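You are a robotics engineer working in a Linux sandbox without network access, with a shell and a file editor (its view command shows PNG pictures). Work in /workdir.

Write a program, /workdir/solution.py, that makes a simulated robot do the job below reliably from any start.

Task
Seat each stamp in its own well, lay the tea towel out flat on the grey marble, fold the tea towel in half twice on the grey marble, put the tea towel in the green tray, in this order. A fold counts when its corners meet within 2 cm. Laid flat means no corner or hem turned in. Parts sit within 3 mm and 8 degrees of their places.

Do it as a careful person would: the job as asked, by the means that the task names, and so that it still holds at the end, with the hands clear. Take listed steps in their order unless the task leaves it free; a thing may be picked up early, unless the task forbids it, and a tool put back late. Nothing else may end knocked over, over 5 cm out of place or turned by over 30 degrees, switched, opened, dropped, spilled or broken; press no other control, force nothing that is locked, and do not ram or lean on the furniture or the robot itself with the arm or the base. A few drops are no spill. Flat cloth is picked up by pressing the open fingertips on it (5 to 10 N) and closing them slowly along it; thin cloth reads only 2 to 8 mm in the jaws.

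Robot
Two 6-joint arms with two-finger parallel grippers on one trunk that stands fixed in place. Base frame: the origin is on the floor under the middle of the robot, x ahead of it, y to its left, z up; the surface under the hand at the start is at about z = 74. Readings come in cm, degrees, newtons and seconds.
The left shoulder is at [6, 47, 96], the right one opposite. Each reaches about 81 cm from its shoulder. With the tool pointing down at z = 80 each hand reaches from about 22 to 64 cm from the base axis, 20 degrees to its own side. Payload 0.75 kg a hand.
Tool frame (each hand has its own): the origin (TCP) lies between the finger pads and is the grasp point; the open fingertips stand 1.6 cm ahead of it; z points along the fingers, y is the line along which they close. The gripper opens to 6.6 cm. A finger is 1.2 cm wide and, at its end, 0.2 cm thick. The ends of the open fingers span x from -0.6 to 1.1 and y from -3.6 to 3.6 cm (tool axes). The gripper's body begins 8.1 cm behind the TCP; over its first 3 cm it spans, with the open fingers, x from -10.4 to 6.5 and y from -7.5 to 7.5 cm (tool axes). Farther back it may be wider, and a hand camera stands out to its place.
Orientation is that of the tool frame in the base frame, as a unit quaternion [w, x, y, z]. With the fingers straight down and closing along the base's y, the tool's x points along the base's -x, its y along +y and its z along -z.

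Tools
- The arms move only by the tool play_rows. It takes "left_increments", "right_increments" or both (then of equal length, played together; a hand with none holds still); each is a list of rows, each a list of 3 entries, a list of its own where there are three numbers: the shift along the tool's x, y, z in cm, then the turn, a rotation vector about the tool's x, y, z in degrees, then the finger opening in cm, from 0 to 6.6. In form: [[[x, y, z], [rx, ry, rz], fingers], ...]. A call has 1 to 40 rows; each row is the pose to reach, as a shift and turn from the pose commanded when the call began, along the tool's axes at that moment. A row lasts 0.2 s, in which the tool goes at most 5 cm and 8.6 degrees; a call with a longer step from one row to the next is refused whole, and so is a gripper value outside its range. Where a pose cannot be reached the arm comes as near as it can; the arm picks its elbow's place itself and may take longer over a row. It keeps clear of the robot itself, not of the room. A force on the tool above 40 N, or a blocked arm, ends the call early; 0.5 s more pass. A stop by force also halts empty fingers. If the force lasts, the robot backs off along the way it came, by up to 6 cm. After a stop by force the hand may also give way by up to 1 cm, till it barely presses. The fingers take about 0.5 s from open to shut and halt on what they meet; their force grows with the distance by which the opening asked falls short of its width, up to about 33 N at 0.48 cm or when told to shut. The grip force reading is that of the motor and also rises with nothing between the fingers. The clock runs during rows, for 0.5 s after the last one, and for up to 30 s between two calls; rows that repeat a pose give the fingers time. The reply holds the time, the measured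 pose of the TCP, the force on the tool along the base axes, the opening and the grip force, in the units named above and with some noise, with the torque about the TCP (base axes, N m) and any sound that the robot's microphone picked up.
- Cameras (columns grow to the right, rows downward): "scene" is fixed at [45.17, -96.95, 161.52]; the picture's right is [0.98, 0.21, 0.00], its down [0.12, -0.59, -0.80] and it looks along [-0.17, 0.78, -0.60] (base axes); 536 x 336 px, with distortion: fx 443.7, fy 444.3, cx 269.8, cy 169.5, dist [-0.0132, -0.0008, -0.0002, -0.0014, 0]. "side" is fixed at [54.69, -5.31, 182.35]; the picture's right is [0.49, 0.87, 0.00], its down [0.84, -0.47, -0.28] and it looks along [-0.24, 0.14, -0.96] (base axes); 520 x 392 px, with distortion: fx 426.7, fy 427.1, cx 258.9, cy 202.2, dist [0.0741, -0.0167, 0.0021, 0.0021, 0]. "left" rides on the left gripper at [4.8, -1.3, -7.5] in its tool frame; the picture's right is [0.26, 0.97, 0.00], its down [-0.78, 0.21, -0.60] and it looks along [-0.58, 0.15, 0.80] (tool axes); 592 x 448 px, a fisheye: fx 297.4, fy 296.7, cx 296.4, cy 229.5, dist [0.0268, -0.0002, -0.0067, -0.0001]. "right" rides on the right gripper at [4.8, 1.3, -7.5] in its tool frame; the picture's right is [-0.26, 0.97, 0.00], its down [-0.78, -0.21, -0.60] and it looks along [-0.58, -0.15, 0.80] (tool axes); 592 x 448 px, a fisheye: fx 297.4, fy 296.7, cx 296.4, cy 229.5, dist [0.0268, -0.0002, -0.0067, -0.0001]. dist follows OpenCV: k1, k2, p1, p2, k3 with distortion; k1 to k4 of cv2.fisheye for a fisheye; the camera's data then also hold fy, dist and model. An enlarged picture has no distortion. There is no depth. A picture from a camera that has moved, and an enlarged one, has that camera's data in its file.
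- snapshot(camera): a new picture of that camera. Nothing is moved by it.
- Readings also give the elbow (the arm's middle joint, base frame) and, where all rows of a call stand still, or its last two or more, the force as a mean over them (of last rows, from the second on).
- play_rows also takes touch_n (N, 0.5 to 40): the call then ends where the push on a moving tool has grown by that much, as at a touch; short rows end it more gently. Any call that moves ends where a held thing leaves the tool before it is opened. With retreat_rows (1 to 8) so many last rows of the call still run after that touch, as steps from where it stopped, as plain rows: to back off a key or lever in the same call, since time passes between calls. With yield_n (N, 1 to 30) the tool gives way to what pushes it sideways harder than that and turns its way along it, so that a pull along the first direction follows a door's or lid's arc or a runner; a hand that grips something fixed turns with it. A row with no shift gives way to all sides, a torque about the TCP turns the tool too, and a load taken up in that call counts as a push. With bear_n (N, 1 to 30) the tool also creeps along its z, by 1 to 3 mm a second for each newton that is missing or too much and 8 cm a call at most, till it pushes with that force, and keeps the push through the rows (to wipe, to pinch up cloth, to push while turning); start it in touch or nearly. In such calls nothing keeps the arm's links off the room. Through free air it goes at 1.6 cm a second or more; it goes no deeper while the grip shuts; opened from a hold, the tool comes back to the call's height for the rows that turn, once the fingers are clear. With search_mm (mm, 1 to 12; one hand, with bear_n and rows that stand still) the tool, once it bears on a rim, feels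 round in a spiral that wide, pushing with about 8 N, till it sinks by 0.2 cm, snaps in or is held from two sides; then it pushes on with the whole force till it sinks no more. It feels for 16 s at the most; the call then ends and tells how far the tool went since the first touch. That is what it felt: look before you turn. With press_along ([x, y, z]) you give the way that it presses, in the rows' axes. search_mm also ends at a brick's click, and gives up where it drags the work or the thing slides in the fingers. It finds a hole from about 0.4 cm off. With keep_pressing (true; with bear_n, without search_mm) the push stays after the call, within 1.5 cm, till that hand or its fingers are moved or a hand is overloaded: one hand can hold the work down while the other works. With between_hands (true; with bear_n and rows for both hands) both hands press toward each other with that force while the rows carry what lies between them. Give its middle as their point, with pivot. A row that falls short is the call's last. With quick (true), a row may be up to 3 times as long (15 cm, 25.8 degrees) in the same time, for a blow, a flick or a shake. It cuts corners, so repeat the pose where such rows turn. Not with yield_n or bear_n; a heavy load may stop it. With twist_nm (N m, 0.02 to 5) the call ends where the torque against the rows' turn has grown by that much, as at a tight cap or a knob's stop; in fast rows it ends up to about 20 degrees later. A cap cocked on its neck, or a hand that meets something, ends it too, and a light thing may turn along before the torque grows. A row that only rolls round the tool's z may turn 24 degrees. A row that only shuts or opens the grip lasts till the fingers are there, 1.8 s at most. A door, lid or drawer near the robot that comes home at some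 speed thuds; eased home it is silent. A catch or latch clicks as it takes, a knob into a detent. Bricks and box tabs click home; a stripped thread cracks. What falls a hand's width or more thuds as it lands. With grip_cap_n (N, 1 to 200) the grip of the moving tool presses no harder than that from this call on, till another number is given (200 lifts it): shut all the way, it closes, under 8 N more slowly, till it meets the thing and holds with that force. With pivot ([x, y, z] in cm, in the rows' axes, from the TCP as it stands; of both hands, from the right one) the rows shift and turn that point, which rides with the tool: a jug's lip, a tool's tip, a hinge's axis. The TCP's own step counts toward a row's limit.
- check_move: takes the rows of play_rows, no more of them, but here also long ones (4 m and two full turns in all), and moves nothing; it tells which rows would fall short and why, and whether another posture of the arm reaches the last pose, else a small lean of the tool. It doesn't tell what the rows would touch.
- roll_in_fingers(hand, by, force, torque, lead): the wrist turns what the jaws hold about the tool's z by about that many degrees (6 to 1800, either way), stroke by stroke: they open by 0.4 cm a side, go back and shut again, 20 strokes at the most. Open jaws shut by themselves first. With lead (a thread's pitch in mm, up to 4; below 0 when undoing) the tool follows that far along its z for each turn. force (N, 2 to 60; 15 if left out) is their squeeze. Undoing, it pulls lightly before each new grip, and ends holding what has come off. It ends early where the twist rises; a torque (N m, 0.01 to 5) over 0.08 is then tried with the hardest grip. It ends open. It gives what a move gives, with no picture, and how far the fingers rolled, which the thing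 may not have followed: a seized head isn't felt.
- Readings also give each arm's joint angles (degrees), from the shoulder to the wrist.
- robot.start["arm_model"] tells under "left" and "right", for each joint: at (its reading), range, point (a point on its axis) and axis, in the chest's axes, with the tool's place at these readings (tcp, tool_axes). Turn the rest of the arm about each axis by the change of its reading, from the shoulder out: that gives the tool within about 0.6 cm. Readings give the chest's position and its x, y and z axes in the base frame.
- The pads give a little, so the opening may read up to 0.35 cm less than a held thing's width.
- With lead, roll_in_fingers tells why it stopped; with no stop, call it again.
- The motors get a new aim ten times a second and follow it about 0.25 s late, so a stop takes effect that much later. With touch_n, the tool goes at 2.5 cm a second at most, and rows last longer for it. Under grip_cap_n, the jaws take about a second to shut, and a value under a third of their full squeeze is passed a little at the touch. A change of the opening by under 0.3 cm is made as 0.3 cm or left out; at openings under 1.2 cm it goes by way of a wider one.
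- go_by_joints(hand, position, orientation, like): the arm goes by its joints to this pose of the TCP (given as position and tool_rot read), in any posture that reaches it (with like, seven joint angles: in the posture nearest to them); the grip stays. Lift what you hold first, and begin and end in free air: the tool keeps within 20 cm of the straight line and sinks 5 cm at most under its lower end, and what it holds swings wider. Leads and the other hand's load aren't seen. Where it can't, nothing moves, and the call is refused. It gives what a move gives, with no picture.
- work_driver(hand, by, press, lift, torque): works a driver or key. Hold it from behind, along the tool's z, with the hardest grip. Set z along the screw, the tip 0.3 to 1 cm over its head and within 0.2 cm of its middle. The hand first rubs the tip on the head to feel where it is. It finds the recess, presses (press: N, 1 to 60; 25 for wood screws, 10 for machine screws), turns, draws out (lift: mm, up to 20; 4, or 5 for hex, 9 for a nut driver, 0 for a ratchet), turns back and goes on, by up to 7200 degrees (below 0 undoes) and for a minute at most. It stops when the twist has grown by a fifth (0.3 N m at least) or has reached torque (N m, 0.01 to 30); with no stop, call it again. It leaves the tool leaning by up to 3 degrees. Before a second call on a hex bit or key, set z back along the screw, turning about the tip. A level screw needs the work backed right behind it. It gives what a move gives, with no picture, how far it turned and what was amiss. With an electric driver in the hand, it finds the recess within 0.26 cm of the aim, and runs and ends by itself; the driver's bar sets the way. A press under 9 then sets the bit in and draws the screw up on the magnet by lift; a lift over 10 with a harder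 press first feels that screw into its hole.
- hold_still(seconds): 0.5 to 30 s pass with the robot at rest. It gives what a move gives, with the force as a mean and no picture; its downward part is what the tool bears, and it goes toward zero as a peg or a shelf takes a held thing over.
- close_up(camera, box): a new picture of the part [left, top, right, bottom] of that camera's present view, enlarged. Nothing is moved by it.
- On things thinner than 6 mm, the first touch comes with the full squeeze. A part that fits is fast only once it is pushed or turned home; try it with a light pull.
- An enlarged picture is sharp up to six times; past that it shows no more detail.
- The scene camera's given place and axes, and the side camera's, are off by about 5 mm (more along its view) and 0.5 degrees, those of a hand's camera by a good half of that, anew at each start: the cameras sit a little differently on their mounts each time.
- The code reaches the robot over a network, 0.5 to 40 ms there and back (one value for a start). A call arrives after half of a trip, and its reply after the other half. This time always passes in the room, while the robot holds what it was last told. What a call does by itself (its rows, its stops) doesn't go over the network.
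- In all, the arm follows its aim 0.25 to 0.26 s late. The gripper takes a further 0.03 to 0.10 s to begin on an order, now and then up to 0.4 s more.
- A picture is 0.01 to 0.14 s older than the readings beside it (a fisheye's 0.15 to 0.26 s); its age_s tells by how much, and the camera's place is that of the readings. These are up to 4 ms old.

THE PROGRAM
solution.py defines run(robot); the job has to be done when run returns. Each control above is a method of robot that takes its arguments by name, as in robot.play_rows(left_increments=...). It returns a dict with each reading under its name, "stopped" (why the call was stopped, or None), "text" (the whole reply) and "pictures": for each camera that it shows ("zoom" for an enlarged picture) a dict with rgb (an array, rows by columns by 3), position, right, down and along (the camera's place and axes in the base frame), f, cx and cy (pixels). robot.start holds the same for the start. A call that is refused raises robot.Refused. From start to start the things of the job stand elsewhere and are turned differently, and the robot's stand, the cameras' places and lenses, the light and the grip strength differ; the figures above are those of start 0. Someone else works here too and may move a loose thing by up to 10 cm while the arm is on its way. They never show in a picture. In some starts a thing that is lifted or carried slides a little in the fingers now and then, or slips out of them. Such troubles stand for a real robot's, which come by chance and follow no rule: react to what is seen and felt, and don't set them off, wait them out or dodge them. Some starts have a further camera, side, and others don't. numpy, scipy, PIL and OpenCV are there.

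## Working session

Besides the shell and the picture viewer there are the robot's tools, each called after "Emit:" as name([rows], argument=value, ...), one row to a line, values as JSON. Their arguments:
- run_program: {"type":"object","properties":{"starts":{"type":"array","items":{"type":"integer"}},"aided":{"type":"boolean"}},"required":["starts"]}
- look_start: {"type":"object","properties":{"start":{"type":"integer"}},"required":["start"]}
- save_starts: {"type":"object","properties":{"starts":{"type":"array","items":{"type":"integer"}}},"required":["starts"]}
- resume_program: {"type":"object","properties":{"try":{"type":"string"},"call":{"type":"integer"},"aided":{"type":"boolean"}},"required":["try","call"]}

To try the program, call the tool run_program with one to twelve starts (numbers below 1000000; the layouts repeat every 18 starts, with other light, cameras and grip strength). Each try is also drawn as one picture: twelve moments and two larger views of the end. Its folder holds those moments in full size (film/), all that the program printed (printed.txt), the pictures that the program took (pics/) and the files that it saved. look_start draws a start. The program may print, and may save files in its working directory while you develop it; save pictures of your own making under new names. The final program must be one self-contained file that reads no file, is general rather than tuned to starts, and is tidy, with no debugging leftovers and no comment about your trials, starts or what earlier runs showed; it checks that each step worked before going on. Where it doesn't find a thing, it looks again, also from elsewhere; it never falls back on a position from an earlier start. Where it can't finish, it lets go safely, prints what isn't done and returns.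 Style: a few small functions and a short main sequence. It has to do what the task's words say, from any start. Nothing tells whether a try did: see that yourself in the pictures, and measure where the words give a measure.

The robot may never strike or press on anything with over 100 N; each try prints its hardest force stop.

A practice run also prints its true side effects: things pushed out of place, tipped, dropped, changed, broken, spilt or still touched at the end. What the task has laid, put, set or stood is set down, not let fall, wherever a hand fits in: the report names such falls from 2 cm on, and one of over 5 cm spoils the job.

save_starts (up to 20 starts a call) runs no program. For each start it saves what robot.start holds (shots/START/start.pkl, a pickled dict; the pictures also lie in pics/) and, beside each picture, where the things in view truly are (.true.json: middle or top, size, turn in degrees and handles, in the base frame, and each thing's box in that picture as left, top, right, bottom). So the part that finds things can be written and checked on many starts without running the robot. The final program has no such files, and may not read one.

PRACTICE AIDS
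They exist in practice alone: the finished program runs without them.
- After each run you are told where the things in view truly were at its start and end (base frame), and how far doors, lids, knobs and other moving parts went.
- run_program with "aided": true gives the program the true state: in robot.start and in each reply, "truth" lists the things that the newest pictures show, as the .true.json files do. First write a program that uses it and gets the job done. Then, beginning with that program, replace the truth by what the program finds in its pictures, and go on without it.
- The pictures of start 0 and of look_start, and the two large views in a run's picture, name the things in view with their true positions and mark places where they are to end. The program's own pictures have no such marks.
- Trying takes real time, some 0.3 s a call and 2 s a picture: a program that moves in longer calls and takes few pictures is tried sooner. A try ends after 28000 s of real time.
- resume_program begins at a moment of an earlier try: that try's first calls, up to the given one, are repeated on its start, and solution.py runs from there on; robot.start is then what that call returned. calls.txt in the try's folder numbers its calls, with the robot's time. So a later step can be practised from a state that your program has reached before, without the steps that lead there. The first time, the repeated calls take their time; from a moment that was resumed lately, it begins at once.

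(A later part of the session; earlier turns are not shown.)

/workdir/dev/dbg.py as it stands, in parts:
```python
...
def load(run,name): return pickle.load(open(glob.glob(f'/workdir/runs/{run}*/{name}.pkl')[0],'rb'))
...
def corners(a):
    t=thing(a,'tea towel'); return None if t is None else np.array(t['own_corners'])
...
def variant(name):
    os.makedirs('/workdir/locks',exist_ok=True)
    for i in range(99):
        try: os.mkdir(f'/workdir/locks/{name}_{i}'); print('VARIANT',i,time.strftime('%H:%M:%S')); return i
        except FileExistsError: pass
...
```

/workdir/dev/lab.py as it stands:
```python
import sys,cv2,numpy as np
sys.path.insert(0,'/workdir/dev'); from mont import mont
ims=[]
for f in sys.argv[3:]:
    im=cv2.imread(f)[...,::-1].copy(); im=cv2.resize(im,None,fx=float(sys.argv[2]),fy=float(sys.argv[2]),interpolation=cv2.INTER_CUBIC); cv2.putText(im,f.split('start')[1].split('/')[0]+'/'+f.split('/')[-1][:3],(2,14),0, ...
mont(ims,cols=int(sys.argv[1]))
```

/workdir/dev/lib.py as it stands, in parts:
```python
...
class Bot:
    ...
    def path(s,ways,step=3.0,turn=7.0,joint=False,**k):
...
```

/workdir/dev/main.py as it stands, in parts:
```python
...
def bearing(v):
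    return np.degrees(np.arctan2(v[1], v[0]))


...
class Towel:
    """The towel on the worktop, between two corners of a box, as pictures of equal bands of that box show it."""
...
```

```bash
cd /workdir; cat dev/hems.py; python3 -W ignore dev/hems.py runs/079_start* runs/080_start*; cat dev/f2pred.py | head -30
```

```text
import sys,re,ast,numpy as np
np.set_printoptions(precision=1,suppress=True,floatmode='fixed')
n=np.linalg.norm
def cs(l):
    m=re.search(r'\[\[.*?\]\]',l); return m and np.array(ast.literal_eval(m[0]))
for d in sys.argv[1:]:
    L=open(d+'/log.txt').read().split('\n'); flat=None; last=None
    for l in L:
        if '] survey' in l and cs(l) is not None: last=cs(l)
        if 'CHECKPOINT flat' in l: flat=last
        if '] see_folded' in l and flat is not None:
            H=cs(l); k=[0,3,1,2] if flat[0,1]>flat[1,1] else [1,2,0,3]; F,H=flat[k],H[k]
            print(d[5:],'flat top %.1f bottom %.1f'%(n(F[0,:2]-F[1,:2]),n(F[2,:2]-F[3,:2])),'z',F[:,2]-74.1,'near %.1f far %.1f'%(n(F[0,:2]-F[2,:2]),n(F[1,:2]-F[3,:2])),'| half top %.1f bottom %.1f'%(n(H[0,:2]-H[1,:2]),n(H[2,:2]-H[3,:2])),'z',H[:,2]-74.1); break
079_start46 flat top 30.1 bottom 31.5 z [0.3 0.0 0.3 0.0] near 43.1 far 44.3 | half top 30.5 bottom 31.8 z [0.1 0.1 0.0 0.0]
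079_start48 flat top 30.7 bottom 30.6 z [0.6 0.0 0.0 0.1] near 43.3 far 44.4 | half top 30.7 bottom 31.6 z [0.7 0.1 0.7 0.0]
079_start49 flat top 31.0 bottom 29.9 z [0.4 0.0 0.0 0.0] near 43.7 far 44.1 | half top 31.5 bottom 31.3 z [0.0 0.0 0.6 0.0]
079_start51 flat top 30.6 bottom 30.7 z [0.6 0.2 0.0 0.0] near 44.1 far 43.8 | half top 30.9 bottom 31.7 z [0.8 0.4 0.1 0.3]
079_start91 flat top 30.6 bottom 30.1 z [0.8 0.0 0.4 0.2] near 43.6 far 44.3 | half top 31.0 bottom 26.3 z [0.6 0.0 0.5 0.0]
079_start92 flat top 28.1 bottom 30.3 z [0.0 0.0 0.5 0.3] near 39.9 far 43.3 | half top 31.3 bottom 31.6 z [0.0 0.3 0.0 0.5]
079_start93 flat top 30.3 bottom 30.8 z [1.0 0.0 0.0 0.4] near 43.3 far 44.2 | half top 30.3 bottom 31.0 z [2.4 0.2 1.5 0.0]
079_start95 flat top 30.8 bottom 30.8 z [0.0 0.0 0.0 0.5] near 42.5 far 44.3 | half top 30.9 bottom 31.5 z [0.0 0.3 0.0 0.0]
079_start97 flat top 30.5 bottom 31.2 z [0.8 0.0 0.0 0.6] near 42.2 far 44.3 | half top 30.8 bottom 31.7 z [0.7 0.2 0.0 0.0]
080_start109 flat top 30.5 bottom 30.6 z [0.0 0.0 0.1 0.4] near 43.3 far 44.3 | half top 30.7 bottom 31.1 z [0.3 0.3 0.2 0.0]
080_start111 flat top 27.7 bottom 30.2 z [0.0 0.0 0.0 0.4] near 43.8 far 44.4 | half top 30.3 bottom 31.3 z [0.0 0.1 0.9 0.1]
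080_start112 flat top 27.6 bottom 30.5 z [0.0 1.2 0.1 0.9] near 43.2 far 42.2 | half top 29.0 bottom 31.3 z [0.7 1.9 0.8 0.0]
080_start114 flat top 30.9 bottom 30.5 z [0.0 0.0 0.0 0.0] near 42.2 far 44.3 | half top 31.0 bottom 31.7 z [0.4 0.2 0.3 0.0]
080_start115 flat top 31.2 bottom 30.7 z [0.4 0.0 0.0 0.0] near 43.9 far 43.5 | half top 31.1 bottom 29.1 z [0.1 0.0 1.6 0.5]
080_start117 flat top 30.9 bottom 30.7 z [0.0 0.0 0.0 0.0] near 42.6 far 44.3 | half top 31.0 bottom 31.7 z [0.1 0.2 0.0 0.2]
080_start118 flat top 30.1 bottom 30.1 z [0.4 0.0 1.0 0.0] near 42.7 far 44.2 | half top 30.6 bottom 31.6 z [0.5 0.1 0.0 0.0]
080_start119 flat top 30.8 bottom 30.4 z [0.5 0.0 0.1 0.0] near 42.9 far 44.2 | half top 31.0 bottom 31.6 z [0.4 0.4 0.5 0.3]
"""fold 2: corners against the pinched line after the lift, and what came of it"""
import sys,re,ast,glob,pickle,numpy as np
sys.path.insert(0,'/workdir/dev'); from main import *
np.set_printoptions(precision=1,suppress=True,sign='+',floatmode='fixed')
def cs(l):
    m=re.search(r'\[\[.*?\]\]',l); return m and np.array(ast.literal_eval(m[0]))
def arr(s): return np.array([float(x) for x in s.split()])
for d in sys.argv[1:]:
    txt=open(d+'/log.txt').read()
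    if 'CHECKPOINT packet' not in txt: continue
    L=txt.split('\n'); SF=[(i,cs(l)) for i,l in enumerate(L) if '] see_folded' in l]
    (i0,H),(i1,P)=SF[-2:]
    sp={}; coll=any('meet the other' in l for l in L[i0:i1])
    for l in L[i0:i1]:
        m=re.search(r'pinch (left|right) spot \[(.*?)\] miss \[(.*?)\]',l)
        if m: sp[m[1]]=arr(m[2]),arr(m[3])[:2]
        if '] lift' in l: Q=cs(l)
    A,B=H[:2,:2].mean(0),H[2:,:2].mean(0); R=abs((A-B)[0])>abs((A-B)[1])
    bot,top=([0,1],[3,2]) if (A[0]>B[0] if R else A[1]<B[1]) else ([3,2],[0,1])
    t=unit(H[top,:2].mean(0)-H[bot,:2].mean(0)); hems,crest=('left','right') if R else ('right','left')
    a,b=sum(sp[hems]),sum(sp[crest]); up=unit(b-a); n=way(bearing(up)+90); n*=np.sign(n@t)
    lb,lt=-(Q[bot,:2]-a)@n,(Q[top,:2]-a)@n; hb,ht=-(Q[bot,:2]-a)@up,-(Q[top,:2]-a)@up
    v=np.array([0,1. if R else -1.]); D=P[bot,:2].mean(0)-P[top,:2].mean(0)
    print(d[5:].replace('_start','/'),'R' if R else 'O','X' if coll else ' ','draw bot',(Q-H)[bot,:2]@t,'top',-(Q-H)[top,:2]@t,'along',-(Q-H)[bot,:2]@up,-(Q-H)[top,:2]@up,f"pred m {(lb-lt).mean():+.1f} h {(hb-ht).mean():+.1f} | m {-D[0]:+.1f} h {D@v:+.1f} | res {-D[0]-(lb-lt).mean():+.1f} {D@v-(hb-ht).mean():+.1f}")
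```

```bash
cd /workdir; python3 -W ignore dev/f2pred.py runs/077_start* runs/079_start* runs/080_start*
```

```text
077/75 O   draw bot [+1.4 +1.7] top [+2.2 +2.3] along [-1.1 -1.1] [-0.9 -0.9] pred m +1.8 h -0.2 | m -0.1 h -0.4 | res -1.9 -0.2
077/76 O   draw bot [+1.8 +1.7] top [+2.4 +2.4] along [-0.9 -1.1] [-0.5 -0.4] pred m -0.2 h +0.2 | m +0.8 h -0.8 | res +1.0 -0.9
077/78 O   draw bot [+3.1 +3.0] top [+2.5 +2.5] along [-0.0 +0.0] [-1.2 -1.2] pred m -0.1 h +2.1 | m -0.8 h +1.5 | res -0.7 -0.6
077/81 O   draw bot [+2.9 +2.6] top [+2.7 +2.1] along [-0.0 +0.1] [-1.3 -1.4] pred m -1.2 h +1.3 | m -1.4 h +1.2 | res -0.2 -0.1
077/82 O   draw bot [+3.5 +3.0] top [+3.2 +2.8] along [-0.4 -0.6] [-0.8 -0.7] pred m +0.5 h -0.7 | m -0.3 h -0.7 | res -0.8 +0.0
077/86 O   draw bot [+2.3 +2.2] top [+3.0 +2.5] along [-0.4 -0.4] [-0.1 -0.2] pred m +0.6 h +0.2 | m -0.2 h -0.6 | res -0.8 -0.8
077/89 R   draw bot [+2.7 +2.3] top [+3.0 +2.4] along [-0.1 -0.4] [-0.2 -0.6] pred m +0.5 h -1.3 | m +1.5 h -2.0 | res +0.9 -0.6
079/46 O   draw bot [+3.1 +3.0] top [+1.8 +2.0] along [+0.7 +0.4] [-1.1 -1.0] pred m -0.4 h +0.9 | m -1.5 h +1.4 | res -1.1 +0.5
079/49 O X draw bot [+2.9 +3.2] top [+2.2 +4.0] along [-0.0 +0.0] [-0.5 +0.5] pred m +1.5 h -1.5 | m +0.4 h -0.5 | res -1.1 +1.0
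079/51 O   draw bot [+4.4 +3.5] top [+2.1 +2.0] along [+0.5 +0.4] [-0.4 -0.5] pred m -0.7 h +0.7 | m -1.0 h -0.9 | res -0.3 -1.6
079/91 R   draw bot [+2.6 +2.2] top [+3.4 +2.9] along [+0.0 -0.1] [+0.5 +0.0] pred m +4.6 h -1.4 | m +0.3 h -2.0 | res -4.3 -0.6
079/92 R   draw bot [+3.7 +2.6] top [+3.6 +3.4] along [+0.4 +0.2] [+0.5 +0.2] pred m +0.7 h -1.7 | m +1.2 h -3.4 | res +0.5 -1.7
079/93 O   draw bot [+4.1 +3.6] top [+2.2 +2.3] along [+0.8 +0.4] [-0.2 -0.2] pred m -0.5 h +0.4 | m -1.1 h +0.9 | res -0.5 +0.4
079/97 O X draw bot [+3.8 +3.1] top [+2.9 +3.0] along [+0.2 -0.2] [-0.1 -0.0] pred m +1.7 h -1.8 | m +1.2 h -1.2 | res -0.5 +0.6
080/109 R   draw bot [+2.1 +1.9] top [+3.0 +2.8] along [+0.1 -0.1] [-0.2 -0.2] pred m +1.5 h -0.6 | m +0.1 h -1.6 | res -1.3 -1.0
080/111 O   draw bot [+3.1 +3.2] top [+2.4 +2.7] along [+0.7 +0.7] [-1.4 -1.2] pred m +3.0 h -1.1 | m +0.6 h -1.1 | res -2.5 -0.0
080/112 O   draw bot [+4.1 +4.0] top [+3.0 +2.8] along [+1.5 +1.5] [-1.0 -0.9] pred m +2.4 h +0.3 | m +0.9 h +0.9 | res -1.5 +0.5
080/114 O   draw bot [+3.4 +3.5] top [+1.7 +1.9] along [+0.7 +0.8] [-1.2 -1.2] pred m +0.7 h -0.3 | m -1.9 h +1.0 | res -2.5 +1.3
080/115 O   draw bot [+4.1 +4.0] top [+2.3 +2.4] along [+0.7 +0.8] [-1.0 -0.9] pred m +1.7 h +1.0 | m -0.8 h -0.5 | res -2.5 -1.5
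080/117 O   draw bot [+4.0 +4.0] top [+2.5 +2.3] along [+0.8 +0.7] [-0.9 -0.9] pred m +1.2 h -1.5 | m +1.0 h -0.9 | res -0.2 +0.7
080/118 O   draw bot [+3.8 +4.0] top [+2.8 +2.1] along [+0.9 +0.9] [-0.9 -1.1] pred m +1.1 h -0.7 | m -0.0 h -0.3 | res -1.1 +0.4
080/119 O   draw bot [+3.7 +3.5] top [+1.8 +1.8] along [+1.2 +0.9] [-1.2 -1.2] pred m +1.0 h -0.3 | m -0.9 h +0.2 | res -1.9 +0.5
```

```bash
cd /workdir; python3 dev/lab.py 4 1.3 $(for s in 114 119 117 118; do ls runs/080_start$s/dbg/*see_folded.jpg | head -1; done) $(for s in 114 119 117 118; do ls runs/080_start$s/dbg/*see_folded.jpg | tail -1; done)
```

```text
(no output)
```

View /tmp/a.png

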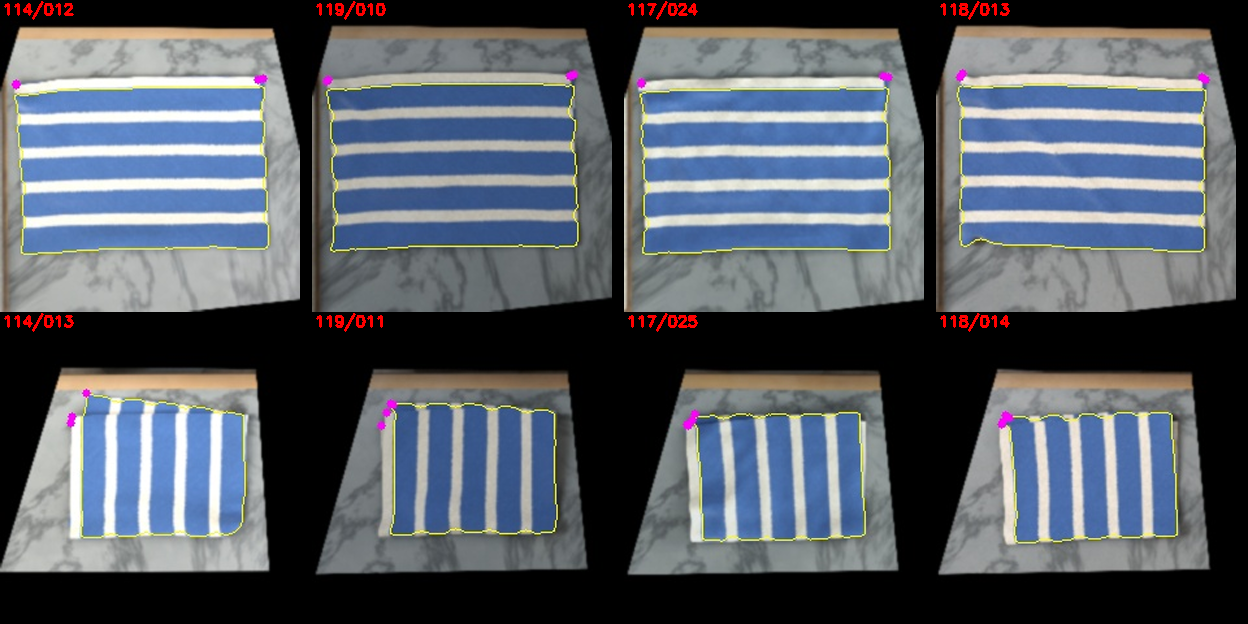

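```bash
cd /workdir; f() { ls runs/080_start$1/dbg/*survey.jpg | sed -n "$2p"; }; python3 dev/lab.py 4 0.9 $(f 111 3) $(f 112 5) $(f 115 4) $(f 108 6) $(f 117 3) $(f 118 3) $(f 110 2) $(f 112 3); grep "survey" runs/080_start111/log.txt | sed -n 3p;  grep "survey" runs/080_start112/log.txt | sed -n 5p; grep "survey" runs/080_start108/log.txt | tail -1
```

```text
[213s/723] survey sides [42.17 30.75 42.54 30.16] misfit 1.13 12.04 hem 1 [[25.5,34.9,74.1],[27.8,-8.8,74.1],[58.0,-8.0,74.5],[53.2,36.1,74.1]] 0.96 top 75.9
[405s/1517] survey sides [43.15 30.84 42.53 30.61] misfit 1.07 12.11 hem 1 [[25.2,33.9,74.1],[27.4,-9.2,74.2],[57.9,-7.9,75.0],[52.8,34.0,75.3]] 0.97 top 75.5
[592s/1508] survey sides [40.69 27.82 39.33 19.26] misfit 8.41 9.78 hem 1 [[34.5,29.6,74.1],[26.7,-7.7,74.1],[55.5,1.1,74.2],[38.4,35.5,74.5]] 0.65 top 78.0
```

View /tmp/a.png

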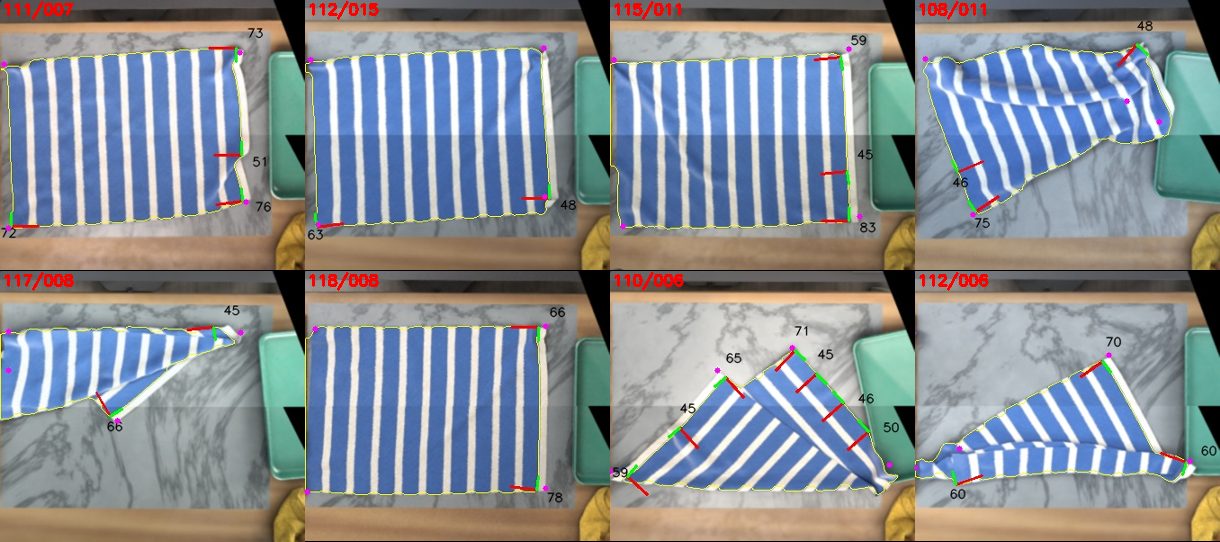

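```bash
cd /workdir; g() { ls runs/080_start$1/dbg/*$2.jpg | sed -n "$3p"; }; python3 dev/lab.py 6 0.8 $(for s in 112 115 117 110 118 119; do g $s take_tip 1; done) $(for s in 112 115 117 110 118 119; do g $s take_long_edge 1; done) $(for s in 112 115 117 110 118 119; do g $s survey 1; done); grep -n "stretch\|carry_edge\|take_corner" runs/080_start117/log.txt | head -9 | cut -c1-200
```

```text
9:[98s/220] take_corner left (np.float64(0.64), 1, 30)
15:[146s/465] stretch 45.6 [0.2, 0.25] [[26.7,39.8,107.2],[26.7,0.0,94.5],[27.7,-9.6,105.1],[26.0,23.0,81.1]] 0.24 top 108.7
16:[153s/515] carry_edge [[52.4,39.5,78.2],[39.9,0.5,74.1],[51.6,-8.7,74.1],[27.0,24.2,74.4]] 0.61 top 79.0
26:[209s/788] take_corner right (np.float64(0.63), -1, 60)
28:[216s/825] stretch 40.4 [0.2, 0.28] [[47.8,33.4,107.7],[50.0,-8.3,107.0],[44.7,-9.8,93.5],[48.7,10.3,87.8]] 0.17 top 108.8
29:[219s/836] carry_edge [[59.2,34.0,106.4],[61.0,-6.9,106.2],[59.1,-8.8,92.6],[60.6,11.7,87.9]] 0.16 top 108.5
30:[222s/851] carry_edge [[33.5,34.1,84.1],[35.7,-6.7,84.7],[34.5,-9.2,74.1],[43.8,11.4,74.1]] 0.23 top 86.0
31:[224s/862] carry_edge [[25.9,31.5,76.1],[29.1,-9.1,76.3],[34.5,-9.0,74.2],[43.9,11.3,74.1]] 0.37 top 77.7
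34:[242s/897] take_corner left None
```

View /tmp/a.png

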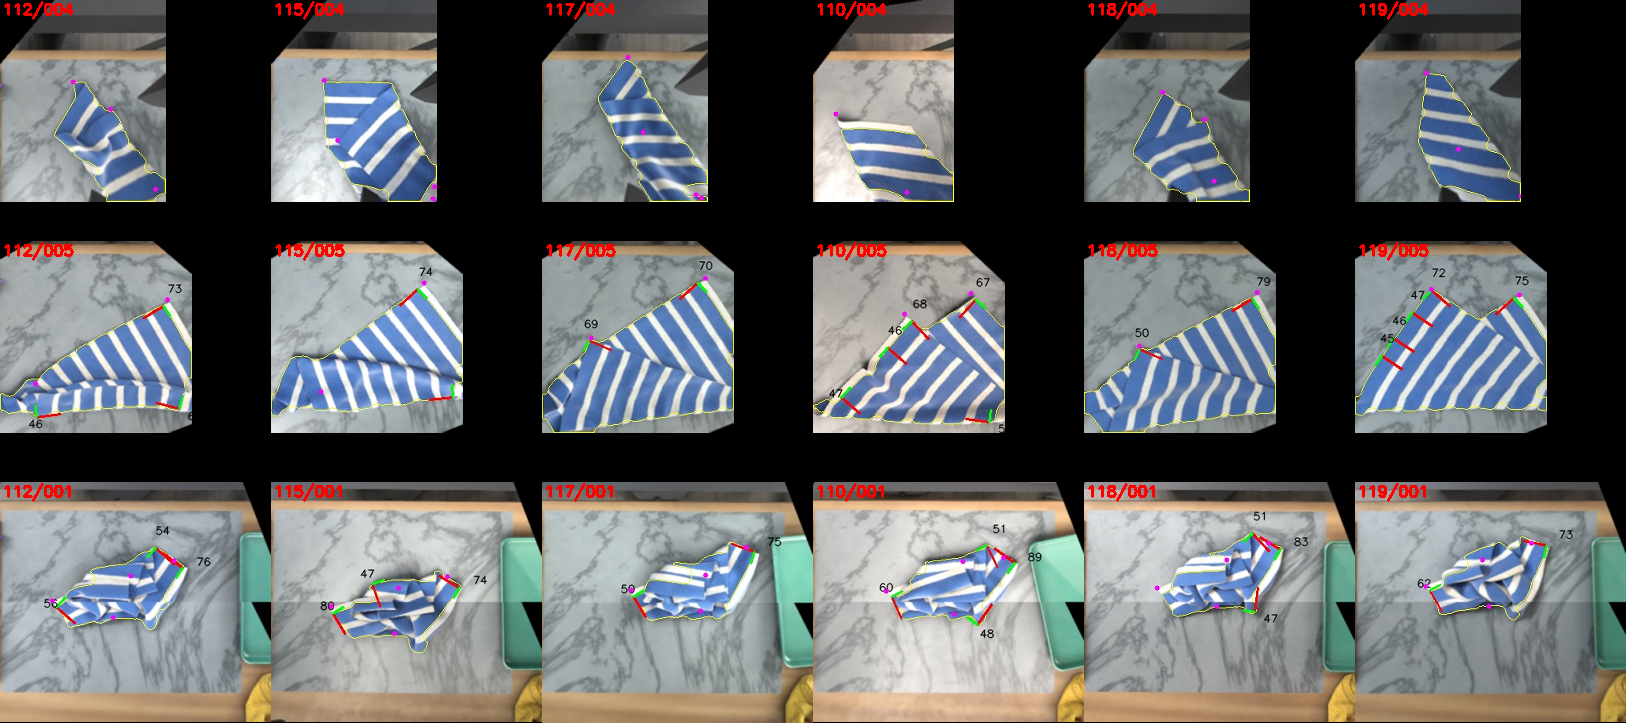

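```bash
cd /workdir; python3 dev/lab.py 4 1.5 runs/080_start110/dbg/00{1,2,3}*.jpg runs/080_start108/dbg/00{4,5,6,7,8}*.jpg; python3 - <<'E'
import sys; sys.path.insert(0,'dev')
from dbg import *
d=pickle.load(open('runs/080_start110/dbg/002.pkl','rb')); T=Towel(d['pic'],d['low'],d['high'],d['height'])
print(d['towel']['own_corners'])
for c in T.corners(): print(round(c.score,2),c.place,round(bearing(c.along)),c.sense)
E
grep -n "note" runs/080_start108/log.txt | cut -c1-400
```

```text
[[39.0, 15.1, 74.1], [43.9, 29.3, 74.1], [32.1, 39.6, 74.1], [32.9, 31.1, 76.6]]
0.59 [41.   16.33] 120 -1
0.38 [45.17 19.17] 120 1
13:   note: 372.1 play_rows ['stopped in row 18 (right hand): the force on the tool passed its limit at 40 N (the readings are from after the stop); the commanded pose is now the measured one']
```

View /tmp/a.png

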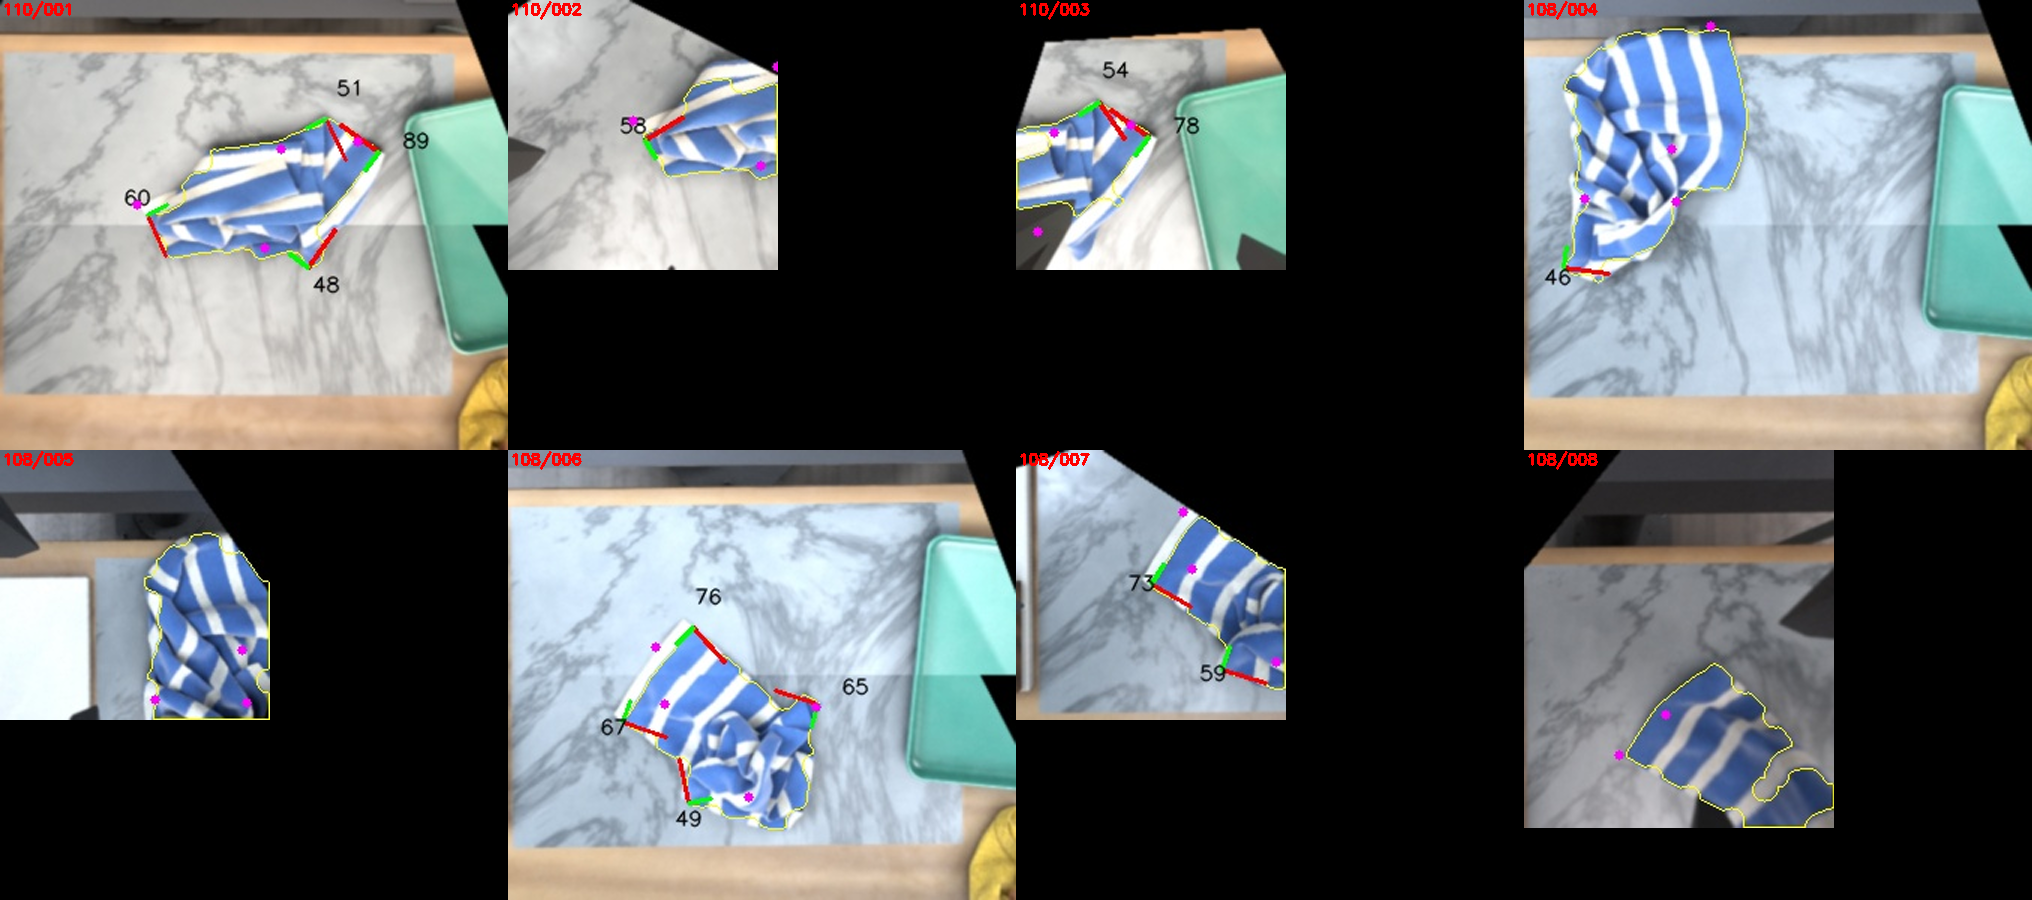

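```bash
cd /workdir; cp -r dev/src dev/src_080; cat > solution.py <<'E'
import sys; sys.path.insert(0,'/workdir/dev')
from dbg import *
def run(robot):
    print(variant('r081'))
E
```

```text
(no output)
```

Emit:
run_program(starts=[119,119], aided=true)

```text
start 119: the program ran to its end; ended at 0 s after 0 calls; force stops 0; side effects: none; picture: runs/081_start119/film.png
truly, at the start (base frame, cm): round biscuit stamp middle [27.8, -30.9, 77.2], turned 30.0 degrees; square biscuit stamp middle [35.4, -16.0, 77.2], turned -8.0 degrees; six-sided biscuit stamp middle [28.0, -21.5, 77.2], turned -75.0 degrees; oval biscuit stamp middle [33.9, -26.2, 77.2], turned -84.0 degrees; three-sided biscuit stamp middle [40.7, -30.3, 77.2], turned 64.0 degrees; diamond biscuit stamp middle [29.0, -14.8, 77.2], turned 111.0 degrees; oblong biscuit stamp middle [41.6, -20.2, 77.2], turned -113.0 degrees; tea towel middle [36.1, 17.8, 76.0], its own corners [[37.5, 4.4, 74.1], [41.8, 17.6, 74.1], [28.6, 26.4, 74.1], [32.1, 16.2, 77.8]], 20% lying open; grey marble top [41.0, 15.0, 74.0], turned -90.0 degrees; towel tray top [40.5, 49.0, 74.4], turned -88.0 degrees; drying board middle [40.5, -21.5, 74.5], turned -90.0 degrees; stamp holder middle [50.8, -21.5, 75.8], turned -90.0 degrees; skinning box front clip middle [37.0, -35.1, 74.6], turned to 0.0 degrees (shut 0.0, open 90.0)
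truly, at the end (base frame, cm): round biscuit stamp middle [27.8, -30.9, 77.2], turned 30.0 degrees; square biscuit stamp middle [35.4, -16.0, 77.2], turned -8.0 degrees; six-sided biscuit stamp middle [28.0, -21.5, 77.2], turned -75.0 degrees; oval biscuit stamp middle [33.9, -26.2, 77.2], turned -84.0 degrees; three-sided biscuit stamp middle [40.7, -30.3, 77.2], turned 64.0 degrees; diamond biscuit stamp middle [29.0, -14.8, 77.2], turned 111.0 degrees; oblong biscuit stamp middle [41.6, -20.2, 77.2], turned -113.0 degrees; tea towel middle [36.1, 17.8, 76.0], its own corners [[37.5, 4.4, 74.1], [41.8, 17.6, 74.1], [28.6, 26.4, 74.1], [32.1, 16.2, 77.8]], 20% lying open; grey marble top [41.0, 15.0, 74.0], turned -90.0 degrees; towel tray top [40.5, 49.0, 74.4], turned -88.0 degrees; drying board middle [40.5, -21.5, 74.5], turned -90.0 degrees; stamp holder middle [50.8, -21.5, 75.8], turned -90.0 degrees; skinning box front clip middle [37.0, -35.1, 74.6], turned to 0.0 degrees (shut 0.0, open 90.0)
truly, parts that move: skinning box front clip turns from 0 (shut) to 90 (open) degrees: 0 at the start, 0 to 0 on the way, 0 at the end
VARIANT 0 15:27:06
0
```

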